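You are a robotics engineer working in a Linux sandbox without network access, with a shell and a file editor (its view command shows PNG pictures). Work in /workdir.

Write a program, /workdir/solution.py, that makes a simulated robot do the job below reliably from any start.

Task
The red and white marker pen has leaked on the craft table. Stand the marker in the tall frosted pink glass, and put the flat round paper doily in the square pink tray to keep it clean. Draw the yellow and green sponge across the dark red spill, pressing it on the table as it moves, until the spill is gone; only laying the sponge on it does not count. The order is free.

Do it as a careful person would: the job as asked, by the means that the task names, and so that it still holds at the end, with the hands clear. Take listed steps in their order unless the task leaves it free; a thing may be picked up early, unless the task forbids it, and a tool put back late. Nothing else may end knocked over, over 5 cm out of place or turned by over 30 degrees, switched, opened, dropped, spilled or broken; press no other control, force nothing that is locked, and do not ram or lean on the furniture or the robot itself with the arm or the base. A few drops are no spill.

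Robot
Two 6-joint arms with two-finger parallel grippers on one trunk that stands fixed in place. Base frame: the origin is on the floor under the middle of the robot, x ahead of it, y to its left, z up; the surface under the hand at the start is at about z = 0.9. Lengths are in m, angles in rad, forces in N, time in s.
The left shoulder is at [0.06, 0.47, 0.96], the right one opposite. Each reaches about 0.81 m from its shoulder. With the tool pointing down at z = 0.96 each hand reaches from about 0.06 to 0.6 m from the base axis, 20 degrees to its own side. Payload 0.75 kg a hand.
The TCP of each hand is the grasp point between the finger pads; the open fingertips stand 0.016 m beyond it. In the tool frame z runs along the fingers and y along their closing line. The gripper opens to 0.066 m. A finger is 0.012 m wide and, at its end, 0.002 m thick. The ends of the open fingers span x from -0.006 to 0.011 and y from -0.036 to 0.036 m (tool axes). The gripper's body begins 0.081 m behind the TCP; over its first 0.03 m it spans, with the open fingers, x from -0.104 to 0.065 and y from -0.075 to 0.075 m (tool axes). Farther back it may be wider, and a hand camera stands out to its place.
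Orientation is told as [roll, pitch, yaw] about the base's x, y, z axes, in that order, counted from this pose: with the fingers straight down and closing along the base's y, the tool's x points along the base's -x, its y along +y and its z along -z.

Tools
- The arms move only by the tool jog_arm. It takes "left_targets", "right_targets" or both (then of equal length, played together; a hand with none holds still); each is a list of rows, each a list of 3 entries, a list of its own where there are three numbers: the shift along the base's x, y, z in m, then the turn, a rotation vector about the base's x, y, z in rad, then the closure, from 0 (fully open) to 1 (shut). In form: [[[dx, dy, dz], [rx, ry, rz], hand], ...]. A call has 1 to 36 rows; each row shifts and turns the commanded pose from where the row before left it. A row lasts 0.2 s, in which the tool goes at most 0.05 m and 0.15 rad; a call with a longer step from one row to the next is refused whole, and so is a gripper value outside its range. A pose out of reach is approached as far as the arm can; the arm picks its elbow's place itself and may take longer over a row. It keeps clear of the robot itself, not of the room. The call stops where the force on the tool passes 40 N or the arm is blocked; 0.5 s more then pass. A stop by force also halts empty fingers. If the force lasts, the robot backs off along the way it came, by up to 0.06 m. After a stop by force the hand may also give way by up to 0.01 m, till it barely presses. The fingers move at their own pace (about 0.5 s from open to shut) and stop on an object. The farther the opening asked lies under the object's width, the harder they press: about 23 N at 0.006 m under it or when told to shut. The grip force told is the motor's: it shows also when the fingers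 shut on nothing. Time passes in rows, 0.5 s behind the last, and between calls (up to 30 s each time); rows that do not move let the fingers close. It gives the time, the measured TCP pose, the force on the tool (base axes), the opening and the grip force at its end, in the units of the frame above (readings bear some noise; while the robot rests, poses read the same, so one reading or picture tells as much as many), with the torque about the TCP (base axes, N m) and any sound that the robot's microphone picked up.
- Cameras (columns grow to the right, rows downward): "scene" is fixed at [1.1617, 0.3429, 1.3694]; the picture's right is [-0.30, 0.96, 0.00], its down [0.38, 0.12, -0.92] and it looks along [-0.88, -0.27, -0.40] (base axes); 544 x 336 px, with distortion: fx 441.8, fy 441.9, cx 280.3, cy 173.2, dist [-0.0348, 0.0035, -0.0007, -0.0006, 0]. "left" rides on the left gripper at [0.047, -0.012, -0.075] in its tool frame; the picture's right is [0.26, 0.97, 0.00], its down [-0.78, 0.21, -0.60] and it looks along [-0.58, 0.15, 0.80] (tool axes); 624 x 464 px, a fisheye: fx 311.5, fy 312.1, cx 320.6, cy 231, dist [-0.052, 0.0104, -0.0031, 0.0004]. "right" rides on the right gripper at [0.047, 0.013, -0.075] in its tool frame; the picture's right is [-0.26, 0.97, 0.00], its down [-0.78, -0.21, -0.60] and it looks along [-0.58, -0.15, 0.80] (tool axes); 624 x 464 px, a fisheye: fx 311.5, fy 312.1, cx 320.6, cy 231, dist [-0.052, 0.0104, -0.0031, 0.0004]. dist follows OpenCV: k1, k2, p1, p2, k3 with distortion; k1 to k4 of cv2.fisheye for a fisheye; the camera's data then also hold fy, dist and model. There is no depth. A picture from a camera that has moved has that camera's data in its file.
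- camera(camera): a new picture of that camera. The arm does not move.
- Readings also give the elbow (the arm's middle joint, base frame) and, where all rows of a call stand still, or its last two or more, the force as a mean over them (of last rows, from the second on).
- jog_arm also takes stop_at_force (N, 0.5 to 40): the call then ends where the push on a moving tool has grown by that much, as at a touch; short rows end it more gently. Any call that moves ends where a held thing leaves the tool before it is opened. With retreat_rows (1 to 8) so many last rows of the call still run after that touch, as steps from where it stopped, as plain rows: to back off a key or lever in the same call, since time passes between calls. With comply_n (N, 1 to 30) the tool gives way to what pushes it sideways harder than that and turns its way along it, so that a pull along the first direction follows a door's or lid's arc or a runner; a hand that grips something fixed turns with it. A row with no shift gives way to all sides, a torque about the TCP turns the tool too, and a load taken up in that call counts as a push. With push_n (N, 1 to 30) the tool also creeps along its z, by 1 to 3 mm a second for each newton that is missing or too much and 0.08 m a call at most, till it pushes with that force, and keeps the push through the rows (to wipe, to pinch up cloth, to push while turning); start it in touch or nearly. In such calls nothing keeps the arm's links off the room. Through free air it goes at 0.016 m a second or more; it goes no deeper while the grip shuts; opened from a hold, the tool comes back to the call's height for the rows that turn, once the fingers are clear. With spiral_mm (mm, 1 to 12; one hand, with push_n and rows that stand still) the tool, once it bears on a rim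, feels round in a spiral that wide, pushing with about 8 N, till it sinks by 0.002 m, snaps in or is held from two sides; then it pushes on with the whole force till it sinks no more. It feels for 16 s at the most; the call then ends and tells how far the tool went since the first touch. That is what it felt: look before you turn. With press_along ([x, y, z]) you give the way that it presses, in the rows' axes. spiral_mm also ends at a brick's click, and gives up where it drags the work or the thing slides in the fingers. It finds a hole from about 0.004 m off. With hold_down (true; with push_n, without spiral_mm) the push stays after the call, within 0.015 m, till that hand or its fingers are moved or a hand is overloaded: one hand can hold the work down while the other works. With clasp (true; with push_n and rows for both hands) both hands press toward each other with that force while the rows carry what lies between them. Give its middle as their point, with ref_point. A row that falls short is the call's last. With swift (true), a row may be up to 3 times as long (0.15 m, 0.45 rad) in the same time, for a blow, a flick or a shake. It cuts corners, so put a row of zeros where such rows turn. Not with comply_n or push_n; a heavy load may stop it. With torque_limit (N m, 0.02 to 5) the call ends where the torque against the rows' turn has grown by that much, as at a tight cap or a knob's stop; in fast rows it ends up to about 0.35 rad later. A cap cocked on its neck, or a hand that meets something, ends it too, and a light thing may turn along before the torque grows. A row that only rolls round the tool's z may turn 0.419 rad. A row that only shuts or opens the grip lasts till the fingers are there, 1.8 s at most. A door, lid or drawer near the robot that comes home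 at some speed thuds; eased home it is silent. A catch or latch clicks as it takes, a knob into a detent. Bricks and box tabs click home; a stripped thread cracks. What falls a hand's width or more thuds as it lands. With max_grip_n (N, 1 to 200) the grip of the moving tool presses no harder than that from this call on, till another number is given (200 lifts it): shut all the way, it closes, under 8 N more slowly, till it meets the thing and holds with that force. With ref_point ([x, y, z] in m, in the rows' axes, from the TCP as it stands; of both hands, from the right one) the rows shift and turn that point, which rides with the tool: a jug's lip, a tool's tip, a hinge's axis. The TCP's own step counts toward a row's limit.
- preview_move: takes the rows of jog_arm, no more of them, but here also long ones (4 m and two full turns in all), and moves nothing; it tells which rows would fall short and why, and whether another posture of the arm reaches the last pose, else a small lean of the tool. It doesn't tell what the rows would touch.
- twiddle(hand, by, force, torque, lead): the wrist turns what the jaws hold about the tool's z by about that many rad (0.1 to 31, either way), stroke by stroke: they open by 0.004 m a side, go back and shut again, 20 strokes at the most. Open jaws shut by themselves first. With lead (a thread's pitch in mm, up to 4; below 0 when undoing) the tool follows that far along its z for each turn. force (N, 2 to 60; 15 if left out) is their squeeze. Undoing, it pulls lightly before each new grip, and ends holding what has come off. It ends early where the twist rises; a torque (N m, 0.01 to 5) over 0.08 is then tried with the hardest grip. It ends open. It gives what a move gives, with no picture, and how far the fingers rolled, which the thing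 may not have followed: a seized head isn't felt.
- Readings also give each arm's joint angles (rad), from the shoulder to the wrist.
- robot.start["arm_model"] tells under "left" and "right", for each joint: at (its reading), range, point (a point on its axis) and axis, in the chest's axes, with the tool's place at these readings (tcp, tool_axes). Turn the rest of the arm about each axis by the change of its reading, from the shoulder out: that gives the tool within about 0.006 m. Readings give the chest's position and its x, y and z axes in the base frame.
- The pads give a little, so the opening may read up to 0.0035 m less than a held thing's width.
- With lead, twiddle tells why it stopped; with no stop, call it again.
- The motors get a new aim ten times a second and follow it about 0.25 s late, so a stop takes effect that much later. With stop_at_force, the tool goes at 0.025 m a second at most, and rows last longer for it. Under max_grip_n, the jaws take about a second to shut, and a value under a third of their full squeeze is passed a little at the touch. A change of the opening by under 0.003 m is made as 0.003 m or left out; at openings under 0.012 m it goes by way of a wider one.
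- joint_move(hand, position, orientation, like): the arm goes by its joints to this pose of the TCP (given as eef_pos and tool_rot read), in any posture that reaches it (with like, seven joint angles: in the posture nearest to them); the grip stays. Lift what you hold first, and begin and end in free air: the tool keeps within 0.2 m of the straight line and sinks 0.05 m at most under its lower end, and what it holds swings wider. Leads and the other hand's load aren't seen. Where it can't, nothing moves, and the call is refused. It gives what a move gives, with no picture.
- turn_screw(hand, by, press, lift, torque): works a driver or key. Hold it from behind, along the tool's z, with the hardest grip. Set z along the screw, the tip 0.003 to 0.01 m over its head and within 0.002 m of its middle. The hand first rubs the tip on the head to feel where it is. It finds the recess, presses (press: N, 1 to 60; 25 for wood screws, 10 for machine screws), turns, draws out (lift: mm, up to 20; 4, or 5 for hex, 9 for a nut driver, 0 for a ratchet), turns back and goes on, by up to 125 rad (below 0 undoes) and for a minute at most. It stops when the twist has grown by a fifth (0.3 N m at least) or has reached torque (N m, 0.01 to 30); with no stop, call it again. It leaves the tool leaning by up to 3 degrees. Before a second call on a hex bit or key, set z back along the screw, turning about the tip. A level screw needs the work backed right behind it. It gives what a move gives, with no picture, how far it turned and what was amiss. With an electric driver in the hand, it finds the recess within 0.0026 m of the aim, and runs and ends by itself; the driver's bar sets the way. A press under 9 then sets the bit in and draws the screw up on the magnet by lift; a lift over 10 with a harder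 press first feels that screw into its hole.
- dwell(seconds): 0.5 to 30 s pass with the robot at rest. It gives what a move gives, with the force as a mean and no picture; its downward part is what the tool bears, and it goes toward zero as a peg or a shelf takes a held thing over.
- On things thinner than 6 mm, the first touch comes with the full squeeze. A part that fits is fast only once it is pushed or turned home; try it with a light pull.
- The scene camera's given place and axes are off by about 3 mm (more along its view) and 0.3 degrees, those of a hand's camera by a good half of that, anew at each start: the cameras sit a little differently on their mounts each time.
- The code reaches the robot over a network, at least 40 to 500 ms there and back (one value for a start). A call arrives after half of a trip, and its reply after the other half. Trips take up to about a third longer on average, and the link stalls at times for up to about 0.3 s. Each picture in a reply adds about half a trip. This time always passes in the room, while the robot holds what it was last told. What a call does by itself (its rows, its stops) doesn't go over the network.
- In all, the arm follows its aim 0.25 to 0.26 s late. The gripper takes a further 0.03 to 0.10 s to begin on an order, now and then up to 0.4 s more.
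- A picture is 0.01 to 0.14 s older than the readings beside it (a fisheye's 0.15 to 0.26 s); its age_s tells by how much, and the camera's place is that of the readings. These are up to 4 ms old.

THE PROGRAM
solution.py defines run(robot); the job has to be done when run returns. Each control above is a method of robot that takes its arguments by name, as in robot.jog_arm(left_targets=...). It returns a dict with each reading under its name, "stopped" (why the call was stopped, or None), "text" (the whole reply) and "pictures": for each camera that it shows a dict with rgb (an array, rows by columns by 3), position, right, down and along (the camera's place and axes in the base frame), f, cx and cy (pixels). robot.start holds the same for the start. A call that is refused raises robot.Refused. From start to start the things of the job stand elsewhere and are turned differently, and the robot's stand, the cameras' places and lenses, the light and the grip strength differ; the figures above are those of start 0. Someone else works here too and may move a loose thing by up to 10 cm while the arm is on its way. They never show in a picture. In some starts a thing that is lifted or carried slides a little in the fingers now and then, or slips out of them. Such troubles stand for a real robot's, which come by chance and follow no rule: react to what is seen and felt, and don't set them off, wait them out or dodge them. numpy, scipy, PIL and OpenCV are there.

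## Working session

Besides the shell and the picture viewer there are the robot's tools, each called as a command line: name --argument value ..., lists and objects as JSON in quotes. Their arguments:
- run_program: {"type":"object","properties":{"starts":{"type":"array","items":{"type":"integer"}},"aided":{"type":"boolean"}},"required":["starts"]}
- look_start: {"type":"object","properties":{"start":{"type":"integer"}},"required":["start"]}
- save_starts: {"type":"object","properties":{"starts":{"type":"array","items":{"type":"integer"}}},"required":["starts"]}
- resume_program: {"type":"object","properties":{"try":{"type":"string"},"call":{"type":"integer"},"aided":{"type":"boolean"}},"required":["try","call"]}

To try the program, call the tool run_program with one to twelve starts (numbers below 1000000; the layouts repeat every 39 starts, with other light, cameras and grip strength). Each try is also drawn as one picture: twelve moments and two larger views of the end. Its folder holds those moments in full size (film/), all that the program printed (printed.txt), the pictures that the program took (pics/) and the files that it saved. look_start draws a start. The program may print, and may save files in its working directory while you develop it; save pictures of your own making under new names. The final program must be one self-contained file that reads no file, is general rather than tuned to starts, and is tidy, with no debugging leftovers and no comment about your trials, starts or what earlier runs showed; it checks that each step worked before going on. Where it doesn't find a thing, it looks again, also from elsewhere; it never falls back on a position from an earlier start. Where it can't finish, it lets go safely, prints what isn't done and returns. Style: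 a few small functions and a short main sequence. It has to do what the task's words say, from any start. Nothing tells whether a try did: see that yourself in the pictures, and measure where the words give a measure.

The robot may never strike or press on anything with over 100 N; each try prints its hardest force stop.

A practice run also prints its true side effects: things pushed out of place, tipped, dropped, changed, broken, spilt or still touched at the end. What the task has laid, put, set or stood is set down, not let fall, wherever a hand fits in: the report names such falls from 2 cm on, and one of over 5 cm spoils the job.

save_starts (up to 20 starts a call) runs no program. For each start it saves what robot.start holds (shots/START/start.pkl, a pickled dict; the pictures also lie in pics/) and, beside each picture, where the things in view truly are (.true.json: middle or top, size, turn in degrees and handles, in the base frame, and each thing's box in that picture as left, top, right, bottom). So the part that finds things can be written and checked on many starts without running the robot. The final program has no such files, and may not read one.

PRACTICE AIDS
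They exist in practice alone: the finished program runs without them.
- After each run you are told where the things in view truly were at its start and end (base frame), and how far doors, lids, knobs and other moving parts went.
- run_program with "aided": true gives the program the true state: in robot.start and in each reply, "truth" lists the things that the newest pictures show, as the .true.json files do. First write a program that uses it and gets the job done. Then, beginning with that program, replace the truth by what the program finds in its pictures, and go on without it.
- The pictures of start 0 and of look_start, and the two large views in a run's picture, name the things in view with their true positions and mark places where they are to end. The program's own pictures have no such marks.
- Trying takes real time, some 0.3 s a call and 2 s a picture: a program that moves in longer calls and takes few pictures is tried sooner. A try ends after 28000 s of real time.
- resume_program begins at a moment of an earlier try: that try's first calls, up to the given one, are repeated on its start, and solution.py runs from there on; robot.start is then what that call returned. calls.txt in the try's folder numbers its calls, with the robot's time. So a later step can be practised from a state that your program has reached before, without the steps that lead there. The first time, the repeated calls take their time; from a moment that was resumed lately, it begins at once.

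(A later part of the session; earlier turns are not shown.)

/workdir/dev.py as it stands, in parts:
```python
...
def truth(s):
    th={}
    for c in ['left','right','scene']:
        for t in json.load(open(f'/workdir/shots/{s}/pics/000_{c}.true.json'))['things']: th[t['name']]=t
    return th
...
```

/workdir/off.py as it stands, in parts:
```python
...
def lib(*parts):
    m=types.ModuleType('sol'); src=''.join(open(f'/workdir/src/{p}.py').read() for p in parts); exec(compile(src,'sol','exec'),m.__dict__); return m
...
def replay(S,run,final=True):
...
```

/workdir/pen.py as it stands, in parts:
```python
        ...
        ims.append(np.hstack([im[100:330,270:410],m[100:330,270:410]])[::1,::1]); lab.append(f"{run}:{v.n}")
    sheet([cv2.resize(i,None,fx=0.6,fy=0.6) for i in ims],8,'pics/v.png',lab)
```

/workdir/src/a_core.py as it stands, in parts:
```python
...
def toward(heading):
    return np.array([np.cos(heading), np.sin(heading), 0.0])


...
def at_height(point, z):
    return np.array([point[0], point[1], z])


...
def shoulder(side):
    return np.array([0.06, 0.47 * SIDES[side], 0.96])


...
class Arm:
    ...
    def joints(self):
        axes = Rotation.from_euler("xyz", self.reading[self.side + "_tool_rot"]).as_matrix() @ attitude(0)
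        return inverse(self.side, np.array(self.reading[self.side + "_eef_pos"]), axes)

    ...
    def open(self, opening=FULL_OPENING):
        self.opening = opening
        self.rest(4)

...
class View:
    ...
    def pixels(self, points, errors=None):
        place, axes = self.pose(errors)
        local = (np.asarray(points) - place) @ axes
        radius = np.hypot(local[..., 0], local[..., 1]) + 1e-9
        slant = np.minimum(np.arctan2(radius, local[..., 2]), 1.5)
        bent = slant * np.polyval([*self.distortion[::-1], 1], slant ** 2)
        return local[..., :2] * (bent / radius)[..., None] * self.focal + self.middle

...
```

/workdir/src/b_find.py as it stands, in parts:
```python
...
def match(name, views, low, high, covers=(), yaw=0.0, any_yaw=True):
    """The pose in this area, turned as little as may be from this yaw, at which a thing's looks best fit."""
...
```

run_program --starts '[100,101,102,103,104,105,107,108,109,110,111,117]' --aided true

```text
start 100: the program ran to its end; ended at 596 s after 379 calls; force stops 0; side effects: none; picture: runs/045_start100/film.png
truly, at the start (base frame, m): marker pen middle [0.5, -0.227, 0.909], turned 42.0 degrees; pink tumbler top [0.39, -0.337, 0.909], turned -123.0 degrees; flat paper doily middle [0.43, 0.05, 0.9], its own corners [[0.479, 0.119, 0.9], [0.36, 0.099, 0.9], [0.381, -0.02, 0.9], [0.5, 0.001, 0.9]], 100% lying open; doily tray middle [0.395, 0.335, 0.911], turned -8.0 degrees; sponge middle [0.303, -0.229, 0.916]; frosted glass middle [0.39, -0.337, 0.958], turned -123.0 degrees
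truly, at the end (base frame, m): marker pen middle [0.382, -0.343, 0.976], turned 83.0 degrees; pink tumbler top [0.39, -0.337, 0.909], turned -123.0 degrees; flat paper doily middle [0.395, 0.333, 0.904], its own corners [[0.39, 0.418, 0.904], [0.311, 0.328, 0.904], [0.401, 0.249, 0.904], [0.48, 0.339, 0.904]], 100% lying open; doily tray middle [0.395, 0.335, 0.911], turned -8.0 degrees; sponge middle [0.311, -0.231, 0.916]; frosted glass middle [0.39, -0.337, 0.958], turned -123.0 degrees; hanging ribbon middle [0.632, -0.457, 0.921], its own corners [[0.53, -0.392, 0.9], [0.554, -0.362, 0.9], [0.582, -0.497, 0.9], [0.545, -0.488, 0.9]], 54% lying open
Could not stand the marker in the glass: the right arm stopped in row 5 (right hand): the held thing left the tool; the commanded pose is now the measured one

start 101: the program ran to its end; ended at 445 s after 318 calls; force stops 0; side effects: none; picture: runs/045_start101/film.png
truly, at the start (base frame, m): marker pen middle [0.395, -0.332, 0.909], turned -131.0 degrees; pink tumbler top [0.254, -0.414, 0.909], turned -89.0 degrees; flat paper doily middle [0.38, 0.0, 0.9], its own corners [[0.429, 0.069, 0.9], [0.31, 0.049, 0.9], [0.331, -0.07, 0.9], [0.45, -0.049, 0.9]], 100% lying open; doily tray middle [0.356, 0.194, 0.911], turned 7.0 degrees; sponge middle [0.307, -0.139, 0.916]; frosted glass middle [0.254, -0.414, 0.958], turned -89.0 degrees; hanging ribbon middle [0.582, -0.507, 0.921], its own corners [[0.48, -0.442, 0.9], [0.504, -0.412, 0.9], [0.532, -0.547, 0.9], [0.495, -0.538, 0.9]], 54% lying open
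truly, at the end (base frame, m): marker pen middle [0.257, -0.413, 0.976], turned 57.0 degrees; pink tumbler top [0.254, -0.414, 0.909], turned -89.0 degrees; flat paper doily middle [0.349, 0.189, 0.904], its own corners [[0.376, 0.27, 0.904], [0.269, 0.215, 0.904], [0.323, 0.108, 0.904], [0.43, 0.163, 0.904]], 100% lying open; doily tray middle [0.348, 0.193, 0.911], turned 7.0 degrees; sponge middle [0.303, -0.142, 0.916]; frosted glass middle [0.254, -0.414, 0.958], turned -89.0 degrees; hanging ribbon middle [0.582, -0.507, 0.921], its own corners [[0.48, -0.442, 0.9], [0.504, -0.412, 0.9], [0.532, -0.547, 0.9], [0.495, -0.538, 0.9]], 54% lying open

start 102: the program ran to its end; ended at 592 s after 432 calls; force stops 4, the hardest at 40 N; side effects: none; picture: runs/045_start102/film.png
truly, at the start (base frame, m): marker pen middle [0.4, -0.256, 0.909], turned -4.0 degrees; pink tumbler top [0.361, -0.371, 0.909], turned 31.0 degrees; flat paper doily middle [0.38, -0.001, 0.9], its own corners [[0.428, 0.069, 0.9], [0.31, 0.046, 0.9], [0.333, -0.072, 0.9], [0.451, -0.049, 0.9]], 100% lying open; doily tray middle [0.478, 0.135, 0.911], turned -8.0 degrees; sponge middle [0.337, -0.145, 0.916]; frosted glass middle [0.361, -0.371, 0.958], turned 31.0 degrees; hanging ribbon middle [0.582, -0.507, 0.921], its own corners [[0.481, -0.442, 0.9], [0.504, -0.412, 0.9], [0.532, -0.547, 0.9], [0.496, -0.538, 0.9]], 54% lying open
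truly, at the end (base frame, m): marker pen middle [0.4, -0.256, 0.909], turned -4.0 degrees; pink tumbler top [0.361, -0.371, 0.909], turned 31.0 degrees; flat paper doily middle [0.465, 0.132, 0.904], its own corners [[0.458, 0.217, 0.904], [0.381, 0.125, 0.904], [0.472, 0.047, 0.904], [0.55, 0.139, 0.904]], 100% lying open; doily tray middle [0.46, 0.131, 0.911], turned -7.0 degrees; sponge middle [0.333, -0.146, 0.916]; frosted glass middle [0.361, -0.371, 0.958], turned 31.0 degrees; hanging ribbon middle [0.582, -0.507, 0.921], its own corners [[0.481, -0.442, 0.9], [0.504, -0.412, 0.9], [0.532, -0.547, 0.9], [0.496, -0.538, 0.9]], 54% lying open
Could not stand the marker in the glass: the right arm stopped in row 20 (right hand): the force on the tool passed its limit at 40 N (the readings are from after the stop); the commanded pose is now the measured one
Could not stand the marker in the glass: the right arm stopped in row 20 (right hand): the force on the tool passed its limit at 40 N (the readings are from after the stop); the commanded pose is now the measured one
Could not stand the marker in the glass: the right arm stopped in row 20 (right hand): the force on the tool passed its limit at 40 N (the readings are from after the stop); the commanded pose is now the measured one
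Could not stand the marker in the glass: the right arm stopped in row 20 (right hand): the force on the tool passed its limit at 40 N (the readings are from after the stop); the commanded pose is now the measured one
NOT DONE: stand the marker in the glass

start 103: the program ran to its end; ended at 442 s after 327 calls; force stops 0; side effects: none; picture: runs/045_start103/film.png
truly, at the start (base frame, m): marker pen middle [0.47, -0.225, 0.909], turned 17.0 degrees; pink tumbler top [0.273, -0.321, 0.909], turned -174.0 degrees; flat paper doily middle [0.38, 0.1, 0.9], its own corners [[0.429, 0.17, 0.9], [0.31, 0.149, 0.9], [0.331, 0.03, 0.9], [0.45, 0.051, 0.9]], 100% lying open; doily tray middle [0.499, 0.343, 0.911], turned -117.0 degrees; sponge middle [0.288, -0.044, 0.916]; frosted glass middle [0.273, -0.321, 0.958], turned -174.0 degrees; hanging ribbon middle [0.582, -0.407, 0.921], its own corners [[0.481, -0.342, 0.9], [0.504, -0.312, 0.9], [0.532, -0.447, 0.9], [0.496, -0.438, 0.9]], 54% lying open
truly, at the end (base frame, m): marker pen middle [0.272, -0.322, 0.976], turned -50.0 degrees; pink tumbler top [0.273, -0.321, 0.909], turned -174.0 degrees; flat paper doily middle [0.491, 0.332, 0.904], its own corners [[0.477, 0.416, 0.904], [0.407, 0.318, 0.904], [0.504, 0.248, 0.904], [0.575, 0.345, 0.904]], 100% lying open; doily tray middle [0.482, 0.33, 0.911], turned -118.0 degrees; sponge middle [0.282, -0.042, 0.916]; frosted glass middle [0.273, -0.321, 0.958], turned -174.0 degrees; hanging ribbon middle [0.582, -0.407, 0.921], its own corners [[0.481, -0.342, 0.9], [0.504, -0.312, 0.9], [0.532, -0.447, 0.9], [0.496, -0.438, 0.9]], 54% lying open
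Could not stand the marker in the glass: the right arm stopped in row 5 (right hand): the held thing left the tool; the commanded pose is now the measured one
Could not stand the marker in the glass: the right arm stopped in row 4 (right hand): the held thing left the tool; the commanded pose is now the measured one

start 104: the program ran to its end; ended at 385 s after 271 calls; force stops 0; side effects: none; picture: runs/045_start104/film.png
truly, at the start (base frame, m): marker pen middle [0.44, -0.294, 0.909], turned -148.0 degrees; pink tumbler top [0.276, -0.32, 0.909], turned -42.0 degrees; flat paper doily middle [0.38, 0.05, 0.9], its own corners [[0.429, 0.119, 0.9], [0.31, 0.099, 0.9], [0.331, -0.02, 0.9], [0.45, 0.001, 0.9]], 100% lying open; doily tray middle [0.5, 0.237, 0.911], turned -36.0 degrees; sponge middle [0.288, -0.128, 0.916]; frosted glass middle [0.276, -0.32, 0.958], turned -42.0 degrees; hanging ribbon middle [0.582, -0.457, 0.921], its own corners [[0.48, -0.392, 0.9], [0.504, -0.362, 0.9], [0.532, -0.497, 0.9], [0.495, -0.488, 0.9]], 54% lying open
truly, at the end (base frame, m): marker pen middle [0.277, -0.322, 0.976], turned -19.0 degrees; pink tumbler top [0.276, -0.32, 0.909], turned -42.0 degrees; flat paper doily middle [0.487, 0.226, 0.904], its own corners [[0.489, 0.311, 0.904], [0.402, 0.228, 0.904], [0.485, 0.141, 0.904], [0.572, 0.224, 0.904]], 100% lying open; doily tray middle [0.478, 0.226, 0.911], turned -36.0 degrees; sponge middle [0.281, -0.13, 0.916]; frosted glass middle [0.276, -0.32, 0.958], turned -42.0 degrees; hanging ribbon middle [0.582, -0.457, 0.921], its own corners [[0.48, -0.392, 0.9], [0.504, -0.362, 0.9], [0.532, -0.497, 0.9], [0.495, -0.488, 0.9]], 54% lying open

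start 105: the program ran to its end; ended at 427 s after 253 calls; force stops 0; side effects: none; picture: runs/045_start105/film.png
truly, at the start (base frame, m): marker pen middle [0.507, -0.227, 0.909], turned -170.0 degrees; pink tumbler top [0.414, -0.471, 0.909], turned 150.0 degrees; flat paper doily middle [0.38, 0.05, 0.9], its own corners [[0.429, 0.12, 0.9], [0.31, 0.099, 0.9], [0.331, -0.02, 0.9], [0.45, 0.001, 0.9]], 100% lying open; doily tray middle [0.439, 0.259, 0.911], turned 76.0 degrees; sponge middle [0.288, -0.173, 0.916]; frosted glass middle [0.414, -0.471, 0.958], turned 150.0 degrees; hanging ribbon middle [0.582, -0.457, 0.921], its own corners [[0.481, -0.392, 0.9], [0.504, -0.362, 0.9], [0.532, -0.497, 0.9], [0.496, -0.488, 0.9]], 54% lying open
truly, at the end (base frame, m): marker pen middle [0.406, -0.474, 0.976], turned -65.0 degrees; pink tumbler top [0.414, -0.471, 0.909], turned 150.0 degrees; flat paper doily middle [0.435, 0.256, 0.904], its own corners [[0.44, 0.34, 0.904], [0.35, 0.261, 0.904], [0.429, 0.171, 0.904], [0.519, 0.25, 0.904]], 100% lying open; doily tray middle [0.439, 0.259, 0.911], turned 76.0 degrees; sponge middle [0.278, -0.174, 0.916]; frosted glass middle [0.414, -0.471, 0.958], turned 150.0 degrees; hanging ribbon middle [0.582, -0.457, 0.921], its own corners [[0.481, -0.392, 0.9], [0.504, -0.362, 0.9], [0.532, -0.497, 0.9], [0.496, -0.488, 0.9]], 54% lying open

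start 107: the program ran to its end; ended at 409 s after 298 calls; force stops 0; side effects: none; picture: runs/045_start107/film.png
truly, at the start (base frame, m): marker pen middle [0.436, -0.182, 0.909], turned 92.0 degrees; pink tumbler top [0.361, -0.31, 0.909], turned 33.0 degrees; flat paper doily middle [0.43, 0.05, 0.9], its own corners [[0.479, 0.12, 0.9], [0.36, 0.099, 0.9], [0.381, -0.02, 0.9], [0.5, 0.001, 0.9]], 100% lying open; doily tray middle [0.455, 0.311, 0.911], turned 24.0 degrees; sponge middle [0.323, -0.159, 0.916]; frosted glass middle [0.361, -0.31, 0.958], turned 33.0 degrees; hanging ribbon middle [0.632, -0.457, 0.921], its own corners [[0.531, -0.392, 0.9], [0.554, -0.362, 0.9], [0.582, -0.497, 0.9], [0.546, -0.488, 0.9]], 54% lying open
truly, at the end (base frame, m): marker pen middle [0.361, -0.312, 0.976], turned -47.0 degrees; pink tumbler top [0.361, -0.31, 0.909], turned 33.0 degrees; flat paper doily middle [0.444, 0.3, 0.904], its own corners [[0.437, 0.385, 0.904], [0.36, 0.293, 0.904], [0.452, 0.216, 0.904], [0.529, 0.308, 0.904]], 100% lying open; doily tray middle [0.44, 0.303, 0.911], turned 24.0 degrees; sponge middle [0.322, -0.161, 0.916]; frosted glass middle [0.361, -0.31, 0.958], turned 33.0 degrees
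Could not stand the marker in the glass: the fingers missed the marker

start 108: the program ran to its end; ended at 517 s after 383 calls; force stops 0; side effects: none; picture: runs/045_start108/film.png
truly, at the start (base frame, m): marker pen middle [0.555, -0.201, 0.909], turned 18.0 degrees; pink tumbler top [0.365, -0.378, 0.909], turned 123.0 degrees; flat paper doily middle [0.431, 0.049, 0.9], its own corners [[0.479, 0.119, 0.9], [0.361, 0.098, 0.9], [0.382, -0.02, 0.9], [0.5, 0.001, 0.9]], 100% lying open; doily tray middle [0.44, 0.136, 0.911], turned 56.0 degrees; sponge middle [0.389, -0.08, 0.916]; frosted glass middle [0.365, -0.378, 0.958], turned 123.0 degrees
truly, at the end (base frame, m): marker pen middle [0.363, -0.38, 0.976], turned -55.0 degrees; pink tumbler top [0.365, -0.378, 0.909], turned 123.0 degrees; flat paper doily middle [0.418, 0.13, 0.904], its own corners [[0.443, 0.211, 0.904], [0.337, 0.155, 0.905], [0.393, 0.049, 0.905], [0.499, 0.105, 0.904]], 100% lying open; doily tray middle [0.423, 0.131, 0.911], turned 56.0 degrees; sponge middle [0.39, -0.077, 0.916]; frosted glass middle [0.365, -0.378, 0.958], turned 123.0 degrees; hanging ribbon middle [0.632, -0.457, 0.921], its own corners [[0.53, -0.392, 0.9], [0.554, -0.362, 0.9], [0.582, -0.497, 0.9], [0.545, -0.488, 0.9]], 54% lying open

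start 109: the program ran to its end; ended at 741 s after 434 calls; force stops 0; side effects: none; picture: runs/045_start109/film.png
truly, at the start (base frame, m): marker pen middle [0.461, -0.366, 0.909], turned 79.0 degrees; pink tumbler top [0.316, -0.433, 0.909], turned 166.0 degrees; flat paper doily middle [0.43, 0.049, 0.9], its own corners [[0.48, 0.118, 0.9], [0.361, 0.098, 0.9], [0.381, -0.02, 0.9], [0.499, 0.0, 0.9]], 100% lying open; doily tray middle [0.43, 0.144, 0.911], turned -12.0 degrees; sponge middle [0.336, -0.12, 0.916]; frosted glass middle [0.316, -0.433, 0.958], turned 166.0 degrees; hanging ribbon middle [0.632, -0.457, 0.921], its own corners [[0.53, -0.392, 0.9], [0.554, -0.362, 0.9], [0.582, -0.497, 0.9], [0.545, -0.488, 0.9]], 54% lying open
truly, at the end (base frame, m): marker pen middle [0.314, -0.434, 0.976], turned -54.0 degrees; pink tumbler top [0.316, -0.433, 0.909], turned 166.0 degrees; flat paper doily middle [0.418, 0.14, 0.904], its own corners [[0.44, 0.222, 0.904], [0.336, 0.162, 0.904], [0.397, 0.058, 0.904], [0.5, 0.118, 0.904]], 100% lying open; doily tray middle [0.419, 0.14, 0.911], turned -12.0 degrees; sponge middle [0.335, -0.119, 0.916]; frosted glass middle [0.316, -0.433, 0.958], turned 166.0 degrees; hanging ribbon middle [0.632, -0.457, 0.921], its own corners [[0.53, -0.392, 0.9], [0.554, -0.362, 0.9], [0.582, -0.497, 0.9], [0.545, -0.488, 0.9]], 54% lying open
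Could not stand the marker in the glass: the marker is not seen in the hand

start 110: the program ran to its end; ended at 484 s after 365 calls; force stops 0; side effects: none; picture: runs/045_start110/film.png
truly, at the start (base frame, m): marker pen middle [0.291, -0.246, 0.909], turned 13.0 degrees; pink tumbler top [0.359, -0.354, 0.909], turned 177.0 degrees; flat paper doily middle [0.38, 0.1, 0.9], its own corners [[0.429, 0.17, 0.9], [0.31, 0.148, 0.9], [0.332, 0.029, 0.9], [0.451, 0.051, 0.9]], 100% lying open; doily tray middle [0.367, 0.275, 0.911], turned -102.0 degrees; sponge middle [0.351, -0.04, 0.916]; frosted glass middle [0.359, -0.354, 0.958], turned 177.0 degrees; hanging ribbon middle [0.582, -0.407, 0.921], its own corners [[0.481, -0.342, 0.9], [0.504, -0.312, 0.9], [0.532, -0.447, 0.9], [0.496, -0.438, 0.9]], 54% lying open
truly, at the end (base frame, m): marker pen middle [0.359, -0.353, 0.976], turned -49.0 degrees; pink tumbler top [0.359, -0.354, 0.909], turned 177.0 degrees; flat paper doily middle [0.376, 0.278, 0.904], its own corners [[0.385, 0.363, 0.904], [0.292, 0.287, 0.904], [0.368, 0.194, 0.904], [0.461, 0.27, 0.904]], 100% lying open; doily tray middle [0.376, 0.285, 0.911], turned -103.0 degrees; sponge middle [0.345, -0.035, 0.916]; frosted glass middle [0.359, -0.354, 0.958], turned 177.0 degrees; hanging ribbon middle [0.582, -0.407, 0.921], its own corners [[0.481, -0.342, 0.9], [0.504, -0.312, 0.9], [0.532, -0.447, 0.9], [0.496, -0.438, 0.9]], 54% lying open
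Could not put the doily in the tray: the left arm stopped in row 3 (left hand): the held thing left the tool; the commanded pose is now the measured one

start 111: the program ran to its end; ended at 341 s after 264 calls; force stops 0; side effects: none; picture: runs/045_start111/film.png
truly, at the start (base frame, m): marker pen middle [0.423, -0.239, 0.909], turned 126.0 degrees; pink tumbler top [0.273, -0.447, 0.909], turned 126.0 degrees; flat paper doily middle [0.38, 0.05, 0.9], its own corners [[0.429, 0.119, 0.9], [0.31, 0.099, 0.9], [0.331, -0.02, 0.9], [0.45, 0.001, 0.9]], 100% lying open; doily tray middle [0.399, 0.296, 0.911], turned 179.0 degrees; sponge middle [0.275, -0.211, 0.916]; frosted glass middle [0.273, -0.447, 0.958], turned 126.0 degrees; hanging ribbon middle [0.582, -0.457, 0.921], its own corners [[0.48, -0.392, 0.9], [0.504, -0.362, 0.9], [0.532, -0.497, 0.9], [0.495, -0.488, 0.9]], 54% lying open
truly, at the end (base frame, m): marker pen middle [0.274, -0.452, 0.976], turned 55.0 degrees; pink tumbler top [0.273, -0.447, 0.909], turned 126.0 degrees; flat paper doily middle [0.395, 0.292, 0.905], its own corners [[0.4, 0.377, 0.904], [0.311, 0.297, 0.907], [0.391, 0.208, 0.905], [0.48, 0.288, 0.904]], 100% lying open; doily tray middle [0.399, 0.296, 0.911], turned 179.0 degrees; sponge middle [0.276, -0.217, 0.916]; frosted glass middle [0.273, -0.447, 0.958], turned 126.0 degrees; hanging ribbon middle [0.582, -0.457, 0.921], its own corners [[0.48, -0.392, 0.9], [0.504, -0.362, 0.9], [0.532, -0.497, 0.9], [0.495, -0.488, 0.9]], 54% lying open

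start 117: the program ran to its end; ended at 560 s after 427 calls; force stops 0; side effects: none; picture: runs/045_start117/film.png
truly, at the start (base frame, m): marker pen middle [0.539, -0.223, 0.909], turned -1.0 degrees; pink tumbler top [0.32, -0.364, 0.909], turned -69.0 degrees; flat paper doily middle [0.43, 0.049, 0.9], its own corners [[0.479, 0.118, 0.9], [0.36, 0.098, 0.9], [0.38, -0.02, 0.9], [0.499, 0.0, 0.9]], 100% lying open; doily tray middle [0.484, 0.179, 0.911], turned 75.0 degrees; sponge middle [0.337, -0.153, 0.916]; frosted glass middle [0.32, -0.364, 0.958], turned -69.0 degrees
truly, at the end (base frame, m): marker pen middle [0.318, -0.366, 0.976], turned -72.0 degrees; pink tumbler top [0.32, -0.364, 0.909], turned -69.0 degrees; flat paper doily middle [0.477, 0.179, 0.904], its own corners [[0.492, 0.262, 0.904], [0.393, 0.193, 0.904], [0.462, 0.095, 0.904], [0.561, 0.164, 0.904]], 100% lying open; doily tray middle [0.477, 0.179, 0.911], turned 77.0 degrees; sponge middle [0.33, -0.157, 0.916]; frosted glass middle [0.32, -0.364, 0.958], turned -69.0 degrees; hanging ribbon middle [0.632, -0.457, 0.921], its own corners [[0.53, -0.392, 0.9], [0.554, -0.362, 0.9], [0.582, -0.497, 0.9], [0.545, -0.488, 0.9]], 54% lying open
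Could not stand the marker in the glass: the right arm stopped in row 4 (right hand): the held thing left the tool; the commanded pose is now the measured one
Could not stand the marker in the glass: the fingers missed the marker
```

```bash
cd /workdir; cat > ctx.sh <<'E'
#!/bin/bash
# ctx.sh run pattern before after [nth]
f=runs/$1/moves.txt; n=$(grep -nE "$2" $f | sed -n "${5:-1}p" | cut -d: -f1); sed -n "$((n-$3)),$((n+$4))p" $f | grep -v "^[0-9]* camera\|MOVED wooden\|MOVED pink tum" | sed 's/ (the readings.*//; s/; the commanded.*//; s/ t=[0-9.]*//; s/  */ /g; s/\[ /[/g; s/, / /g; s/stopped in //' | cut -c1-${W:-150}
E
chmod +x ctx.sh; ./ctx.sh 045_start102 "passed its limit" 10 3; echo; for s in 100 103; do ./ctx.sh 045_start$s "held thing" 12 2; echo; done; ./ctx.sh 045_start103 "held thing" 9 1 2; echo;  ./ctx.sh 045_start117 "held thing" 9 1
```

```text
69 r 2 [0.4655 -0.2621 0.9671] [-0.36 0.03 -0.93] F [20.5 9.8 3.1] w 0.045 0.1 
 # fit marker 1 0 fit 0.47 [0.385 -0.253] -2 true [0.4 -0.256 0.909] -4.0 0
 # fit marker 1 0.05 fit 0.60 [0.376 -0.252] -5 true [0.4 -0.256 0.909] -4.0 0
71 r 3 [0.4473 -0.2709 1.0809] [-0.36 0.02 -0.93] F [-9.1 -4.8 -9.9] w 0.045 0.0 
72 r 20 [0.405 -0.2465 1.1045] [-0.13 -0.11 -0.99] F [14.7 9.1 5.8] w 0.045 0.0 
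73 r 2 [0.4049 -0.2465 1.1046] [-0.13 -0.11 -0.99] F [16.0 10.5 7.7] w 0.045 0.2 
 # fit marker 1 0.13 fit 0.77 [0.392 -0.254] -5 true [0.4 -0.256 0.909] -4.0 0
 # best 0.66 [0.4456 -0.2582 0.9218] [-0.34 0.03 -0.94]
75 r 20 [0.4513 -0.2657 1.0795] [-0.36 0.03 -0.93] F [18.0 7.0 8.8] w 0.045 0.0 row 20 (right hand): the force on the tool passed its limit at 40 N
76 r 4 [0.451 -0.2654 1.0793] [-0.36 0.03 -0.93] F [9.0 4.2 3.2] w 0.0659 0.1 
77 r 4 [0.4509 -0.2654 1.0794] [-0.36 0.03 -0.93] F [8.9 3.2 2.8] w 0.0659 0.0 
78 r 1 [0.4369 -0.2707 1.097 ] [-0.35 0.04 -0.93] F [24.4 10.0 10.1] w 0.0659 0.2 

106 r 1 [0.5877 -0.2825 0.9459] [0.36 0.25 -0.9 ] F [10.9 2.1 5.0] w 0.0445 0.1 
107 r 1 [0.5848 -0.2831 0.9417] [0.35 0.24 -0.9 ] F [6.3 1.2 -0.2] w 0.0445 0.0 
108 r 1 [0.5834 -0.2834 0.9414] [0.35 0.24 -0.91] F [7.0 1.8 -3.0] w 0.0445 0.1 
109 r 2 [0.5868 -0.2829 0.9359] [0.37 0.25 -0.89] F [7.6 2.7 5.8] w 0.0445 0.0 
110 r 2 [0.5841 -0.2827 0.9265] [0.37 0.25 -0.89] F [4.3 2.3 7.3] w 0.0445 0.0 
111 r 1 [0.584 -0.2833 0.9219] [0.36 0.25 -0.9 ] F [-4.0 -0.7 2.1] w 0.0445 0.1 
112 r 4 [0.5832 -0.2859 0.9205] [0.35 0.25 -0.9 ] F [-14.8 -4.4 0.5] w 0.0157 32.8 
113 r 3 [0.5806 -0.2856 0.9544] [0.31 0.23 -0.92] F [-1.6 -1.2 -9.8] w 0.0154 33.1 
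114 r 2 [0.5812 -0.2859 0.9554] [0.32 0.23 -0.92] F [-0.7 -1.1 -9.0] w 0.0154 33.3 
 # pen 0.96 [-0.02] [0.004] mid [0.6316 -0.2516 0.9424] [0.83 0.56 -0.02] true [0.628 -0.251 0.943] 35.0 128
 # best 1.15 [0.3787 -0.3294 1.0437] [0.67 -0.62 -0.41]
116 r 6 [0.5612 -0.2908 1.1179] [0.32 0.24 -0.92] F [-7.1 -2.6 -5.5] w 0.0 25.5 row 5 (right hand): the held thing left the tool
117 r 4 [0.5612 -0.2909 1.1179] [0.32 0.24 -0.92] F [3.6 0.5 2.1] w 0.0249 0.0 
118 r 4 [0.5612 -0.2909 1.1178] [0.32 0.24 -0.92] F [2.8 -0.4 1.9] w 0.0661 0.1 

71 r 3 [0.4127 -0.2475 0.943 ] [0.33 0.09 -0.94] F [-10.2 -6.2 -0.7] w 0.045 0.1 
72 r 1 [0.4192 -0.2458 0.9461] [0.33 0.1 -0.94] F [-10.2 -6.0 -1.6] w 0.045 0.0 
73 r 1 [0.4195 -0.2459 0.9462] [0.33 0.1 -0.94] F [-2.8 -2.0 -0.4] w 0.045 0.1 
74 r 1 [0.4179 -0.2459 0.946 ] [0.33 0.09 -0.94] F [0.5 0.2 -0.2] w 0.045 0.1 
75 r 3 [0.4177 -0.2457 0.9286] [0.34 0.1 -0.94] F [1.6 0.7 6.6] w 0.045 0.0 
76 r 1 [0.4167 -0.2462 0.9215] [0.33 0.1 -0.94] F [2.1 -0.3 6.6] w 0.045 0.1 
77 r 4 [0.4163 -0.2464 0.9199] [0.33 0.1 -0.94] F [-5.1 -4.6 1.4] w 0.0158 20.4 
78 r 3 [0.4156 -0.247 0.9636] [0.3 0.08 -0.95] F [1.0 0.1 -7.8] w 0.0158 20.2 
79 r 2 [0.4158 -0.2466 0.965 ] [0.3 0.08 -0.95] F [0.0 -0.3 -8.8] w 0.0158 19.7 
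 # pen 0.87 [0.] [0.] mid [0.4681 -0.2312 0.9524] [0.96 0.28 -0.03] true [0.469 -0.226 0.952] 18.0 4
 # best 1.15 [0.2617 -0.3225 1.0374] [0.88 -0.31 -0.34]
81 r 6 [0.4184 -0.2457 1.1469] [0.33 0.09 -0.94] F [6.6 4.8 8.4] w 0.0 12.9 row 5 (right hand): the held thing left the tool
82 r 4 [0.419 -0.245 1.1442] [0.33 0.09 -0.94] F [7.1 4.9 8.0] w 0.025 0.1 
83 r 4 [0.4189 -0.2451 1.1439] [0.32 0.09 -0.94] F [6.5 5.4 6.1] w 0.0658 0.1 

 # fit marker 1 0.05 fit 0.64 [0.39 -0.264] 22 true [0.403 -0.254 0.909] 23.0 18
108 r 2 [0.452 -0.2428 0.9299] [-0.36 -0.09 -0.93] F [20.6 10.0 0.2] w 0.0448 0.0 
109 r 1 [0.4502 -0.2406 0.9434] [-0.34 -0.09 -0.94] F [0.0 -0.3 -8.1] w 0.0448 0.2 
110 r 1 [0.4509 -0.2399 0.9478] [-0.33 -0.08 -0.94] F [4.3 2.1 -4.0] w 0.0448 0.1 
111 r 3 [0.4522 -0.239 0.9301] [-0.31 -0.07 -0.95] F [13.5 8.0 2.3] w 0.0448 0.0 
112 r 1 [0.4521 -0.2407 0.9278] [-0.32 -0.07 -0.95] F [6.5 5.3 2.5] w 0.0448 0.0 
113 r 1 [0.4509 -0.2412 0.9249] [-0.33 -0.08 -0.94] F [-13.3 -7.3 -2.1] w 0.0448 0.0 
114 r 1 [0.4518 -0.2415 0.9208] [-0.34 -0.09 -0.94] F [-17.1 -9.2 -2.2] w 0.0448 0.1 
115 r 4 [0.4519 -0.2413 0.9205] [-0.34 -0.09 -0.94] F [-1.4 -1.6 1.8] w 0.0179 20.3 
116 r 4 [0.4525 -0.2413 0.9691] [-0.36 -0.1 -0.93] F [5.8 2.5 2.2] w 0.0 15.6 row 4 (right hand): the held thing left the tool
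117 r 4 [0.4526 -0.2413 0.9689] [-0.36 -0.1 -0.93] F [4.6 2.4 2.4] w 0.025 0.1 

69 r 2 [0.4462 -0.2277 0.9839] [0.45 -0.01 -0.89] F [7.2 6.8 4.8] w 0.045 0.0 
 # fit marker 1 0 fit 0.64 [0.536 -0.23 ] -3 true [0.539 -0.223 0.909] -1.0 0
 # fit marker 1 0.05 fit 0.64 [0.536 -0.23 ] -3 true [0.539 -0.223 0.909] -1.0 0
71 r 3 [0.4714 -0.2316 0.9494] [0.43 -0.02 -0.9 ] F [-12.8 -8.2 -0.6] w 0.045 0.1 
72 r 1 [0.4765 -0.2277 0.9464] [0.44 -0.01 -0.9 ] F [-12.7 -8.3 -0.9] w 0.045 0.1 
73 r 3 [0.4803 -0.2252 0.9277] [0.44 -0.01 -0.9 ] F [2.3 2.6 6.6] w 0.045 0.1 
74 r 1 [0.4766 -0.2287 0.9211] [0.44 -0.02 -0.9 ] F [3.7 2.8 5.8] w 0.045 0.0 
75 r 4 [0.4772 -0.2294 0.9205] [0.44 -0.02 -0.9 ] F [3.5 1.7 5.9] w 0.0156 32.4 
76 r 4 [0.4745 -0.2307 0.9598] [0.41 -0.04 -0.91] F [3.8 2.7 3.5] w 0.0 26.4 row 4 (right hand): the held thing left the tool
77 r 4 [0.4733 -0.2308 0.9593] [0.4 -0.04 -0.91] F [-4.3 -2.7 -2.2] w 0.0249 0.0 
```

```bash
cd /workdir; cat > fb.py <<'E'
from off import *
import re
S=lib('a_core'); rows=[]
for f in glob.glob('runs/0[2-9]*/moves.txt'):
    for l in open(f):
        m=re.match(r'\d+ ([lr]) t=\S+ (\d+) \[(.*?)\] \[(.*?)\] F \[(.*?)\]',l)
        if m:
            p=np.array(m[3].split(),float); z=np.array(m[4].split(),float); F=np.array(m[5].split(','),float)
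            if p[2]>1.04:
                w=np.linalg.norm(p-0.2*z-S.shoulder('left' if m[1]=='l' else 'right')); b=np.arccos(np.clip((w*w-0.3058**2-0.09)/(2*0.3058*0.3),-1,1)); rows.append((b,np.linalg.norm(F),'passed its' in l,f[5:-10],l[:3]))
b=np.array([r[0] for r in rows]); F=np.array([r[1] for r in rows])
for lo in np.arange(0.3,1.6,0.1):
    k=(b>=lo)&(b<lo+0.1)
    if k.any(): print(round(lo,1),k.sum(),np.percentile(F[k],[50,90,99,100]).round(0))
print([(round(r[0],2),r[3],r[4]) for r in rows if r[2]])
E
python3 fb.py; python3 - <<'E'
from off import *
S=lib('a_core','b_find'); ims=[]
for run,ns in (('045_start102',(70,74)),('045_start103',(107,))):
    arms,views=replay(S,run)
    for n in ns:
        v=[v for v in views if v.n==n][0]; im=v.rgb[...,::-1].copy(); t=v.things['marker']; tr=v.truth['marker pen']
        for c,yaw,col in ((t[1],t[2],(255,0,0)),(tr['centre'],np.radians(tr['yaw']),(0,255,0))):
            pts=np.array([S.at_height(c,0.909)+k*S.toward(yaw) for k in (-0.0675,0,0.0675)])
            for p in v.pixels(pts): cv2.circle(im,tuple(p.astype(int).tolist()),3,col,-1)
        ims.append(cv2.resize(im,None,fx=0.68,fy=0.68)); print(run,n,v.joints.round(2),v.arm.errors.round(3))
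cv2.imwrite('pics/v.png',np.hstack(ims))
E
```

```text
0.4 100 [24. 31. 33. 33.]
0.5 460 [26. 31. 33. 35.]
0.6 1279 [24. 29. 31. 33.]
0.7 1502 [23. 27. 29. 31.]
0.8 1412 [20. 25. 27. 28.]
0.9 576 [19. 24. 26. 27.]
1.0 413 [16. 20. 23. 25.]
1.1 347 [10. 19. 22. 23.]
1.2 1010 [10. 16. 20. 21.]
1.3 204 [14. 18. 19. 20.]
1.4 126 [10. 18. 18. 19.]
1.5 348 [14. 16. 17. 18.]
[(np.float64(0.47), '045_start102', '75 '), (np.float64(0.46), '045_start102', '98 '), (np.float64(0.46), '045_start102', '121'), (np.float64(0.47), '045_start102', '144'), (np.float64(0.54), '033_start34', '38 '), (np.float64(0.6), '033_start38', '38 ')]
045_start102 70 [ 0.41  0.61  1.03  0.14  1.8  -2.65] [-0.012 -0.    -0.     0.034  0.043  0.011 -0.001  0.001 -0.001 -0.001 -0.001 -0.   ]
045_start102 74 [ 0.6   0.34  0.97 -0.05  1.96 -0.02] [-0.012 -0.    -0.     0.034  0.043  0.011 -0.001  0.001 -0.001 -0.001 -0.001 -0.   ]
045_start103 107 [ 0.47  0.7   0.8   0.15  1.95 -2.88] [ 0.01   0.006 -0.002 -0.058  0.02  -0.011 -0.001  0.001 -0.     0.001 -0.001 -0.   ]
```

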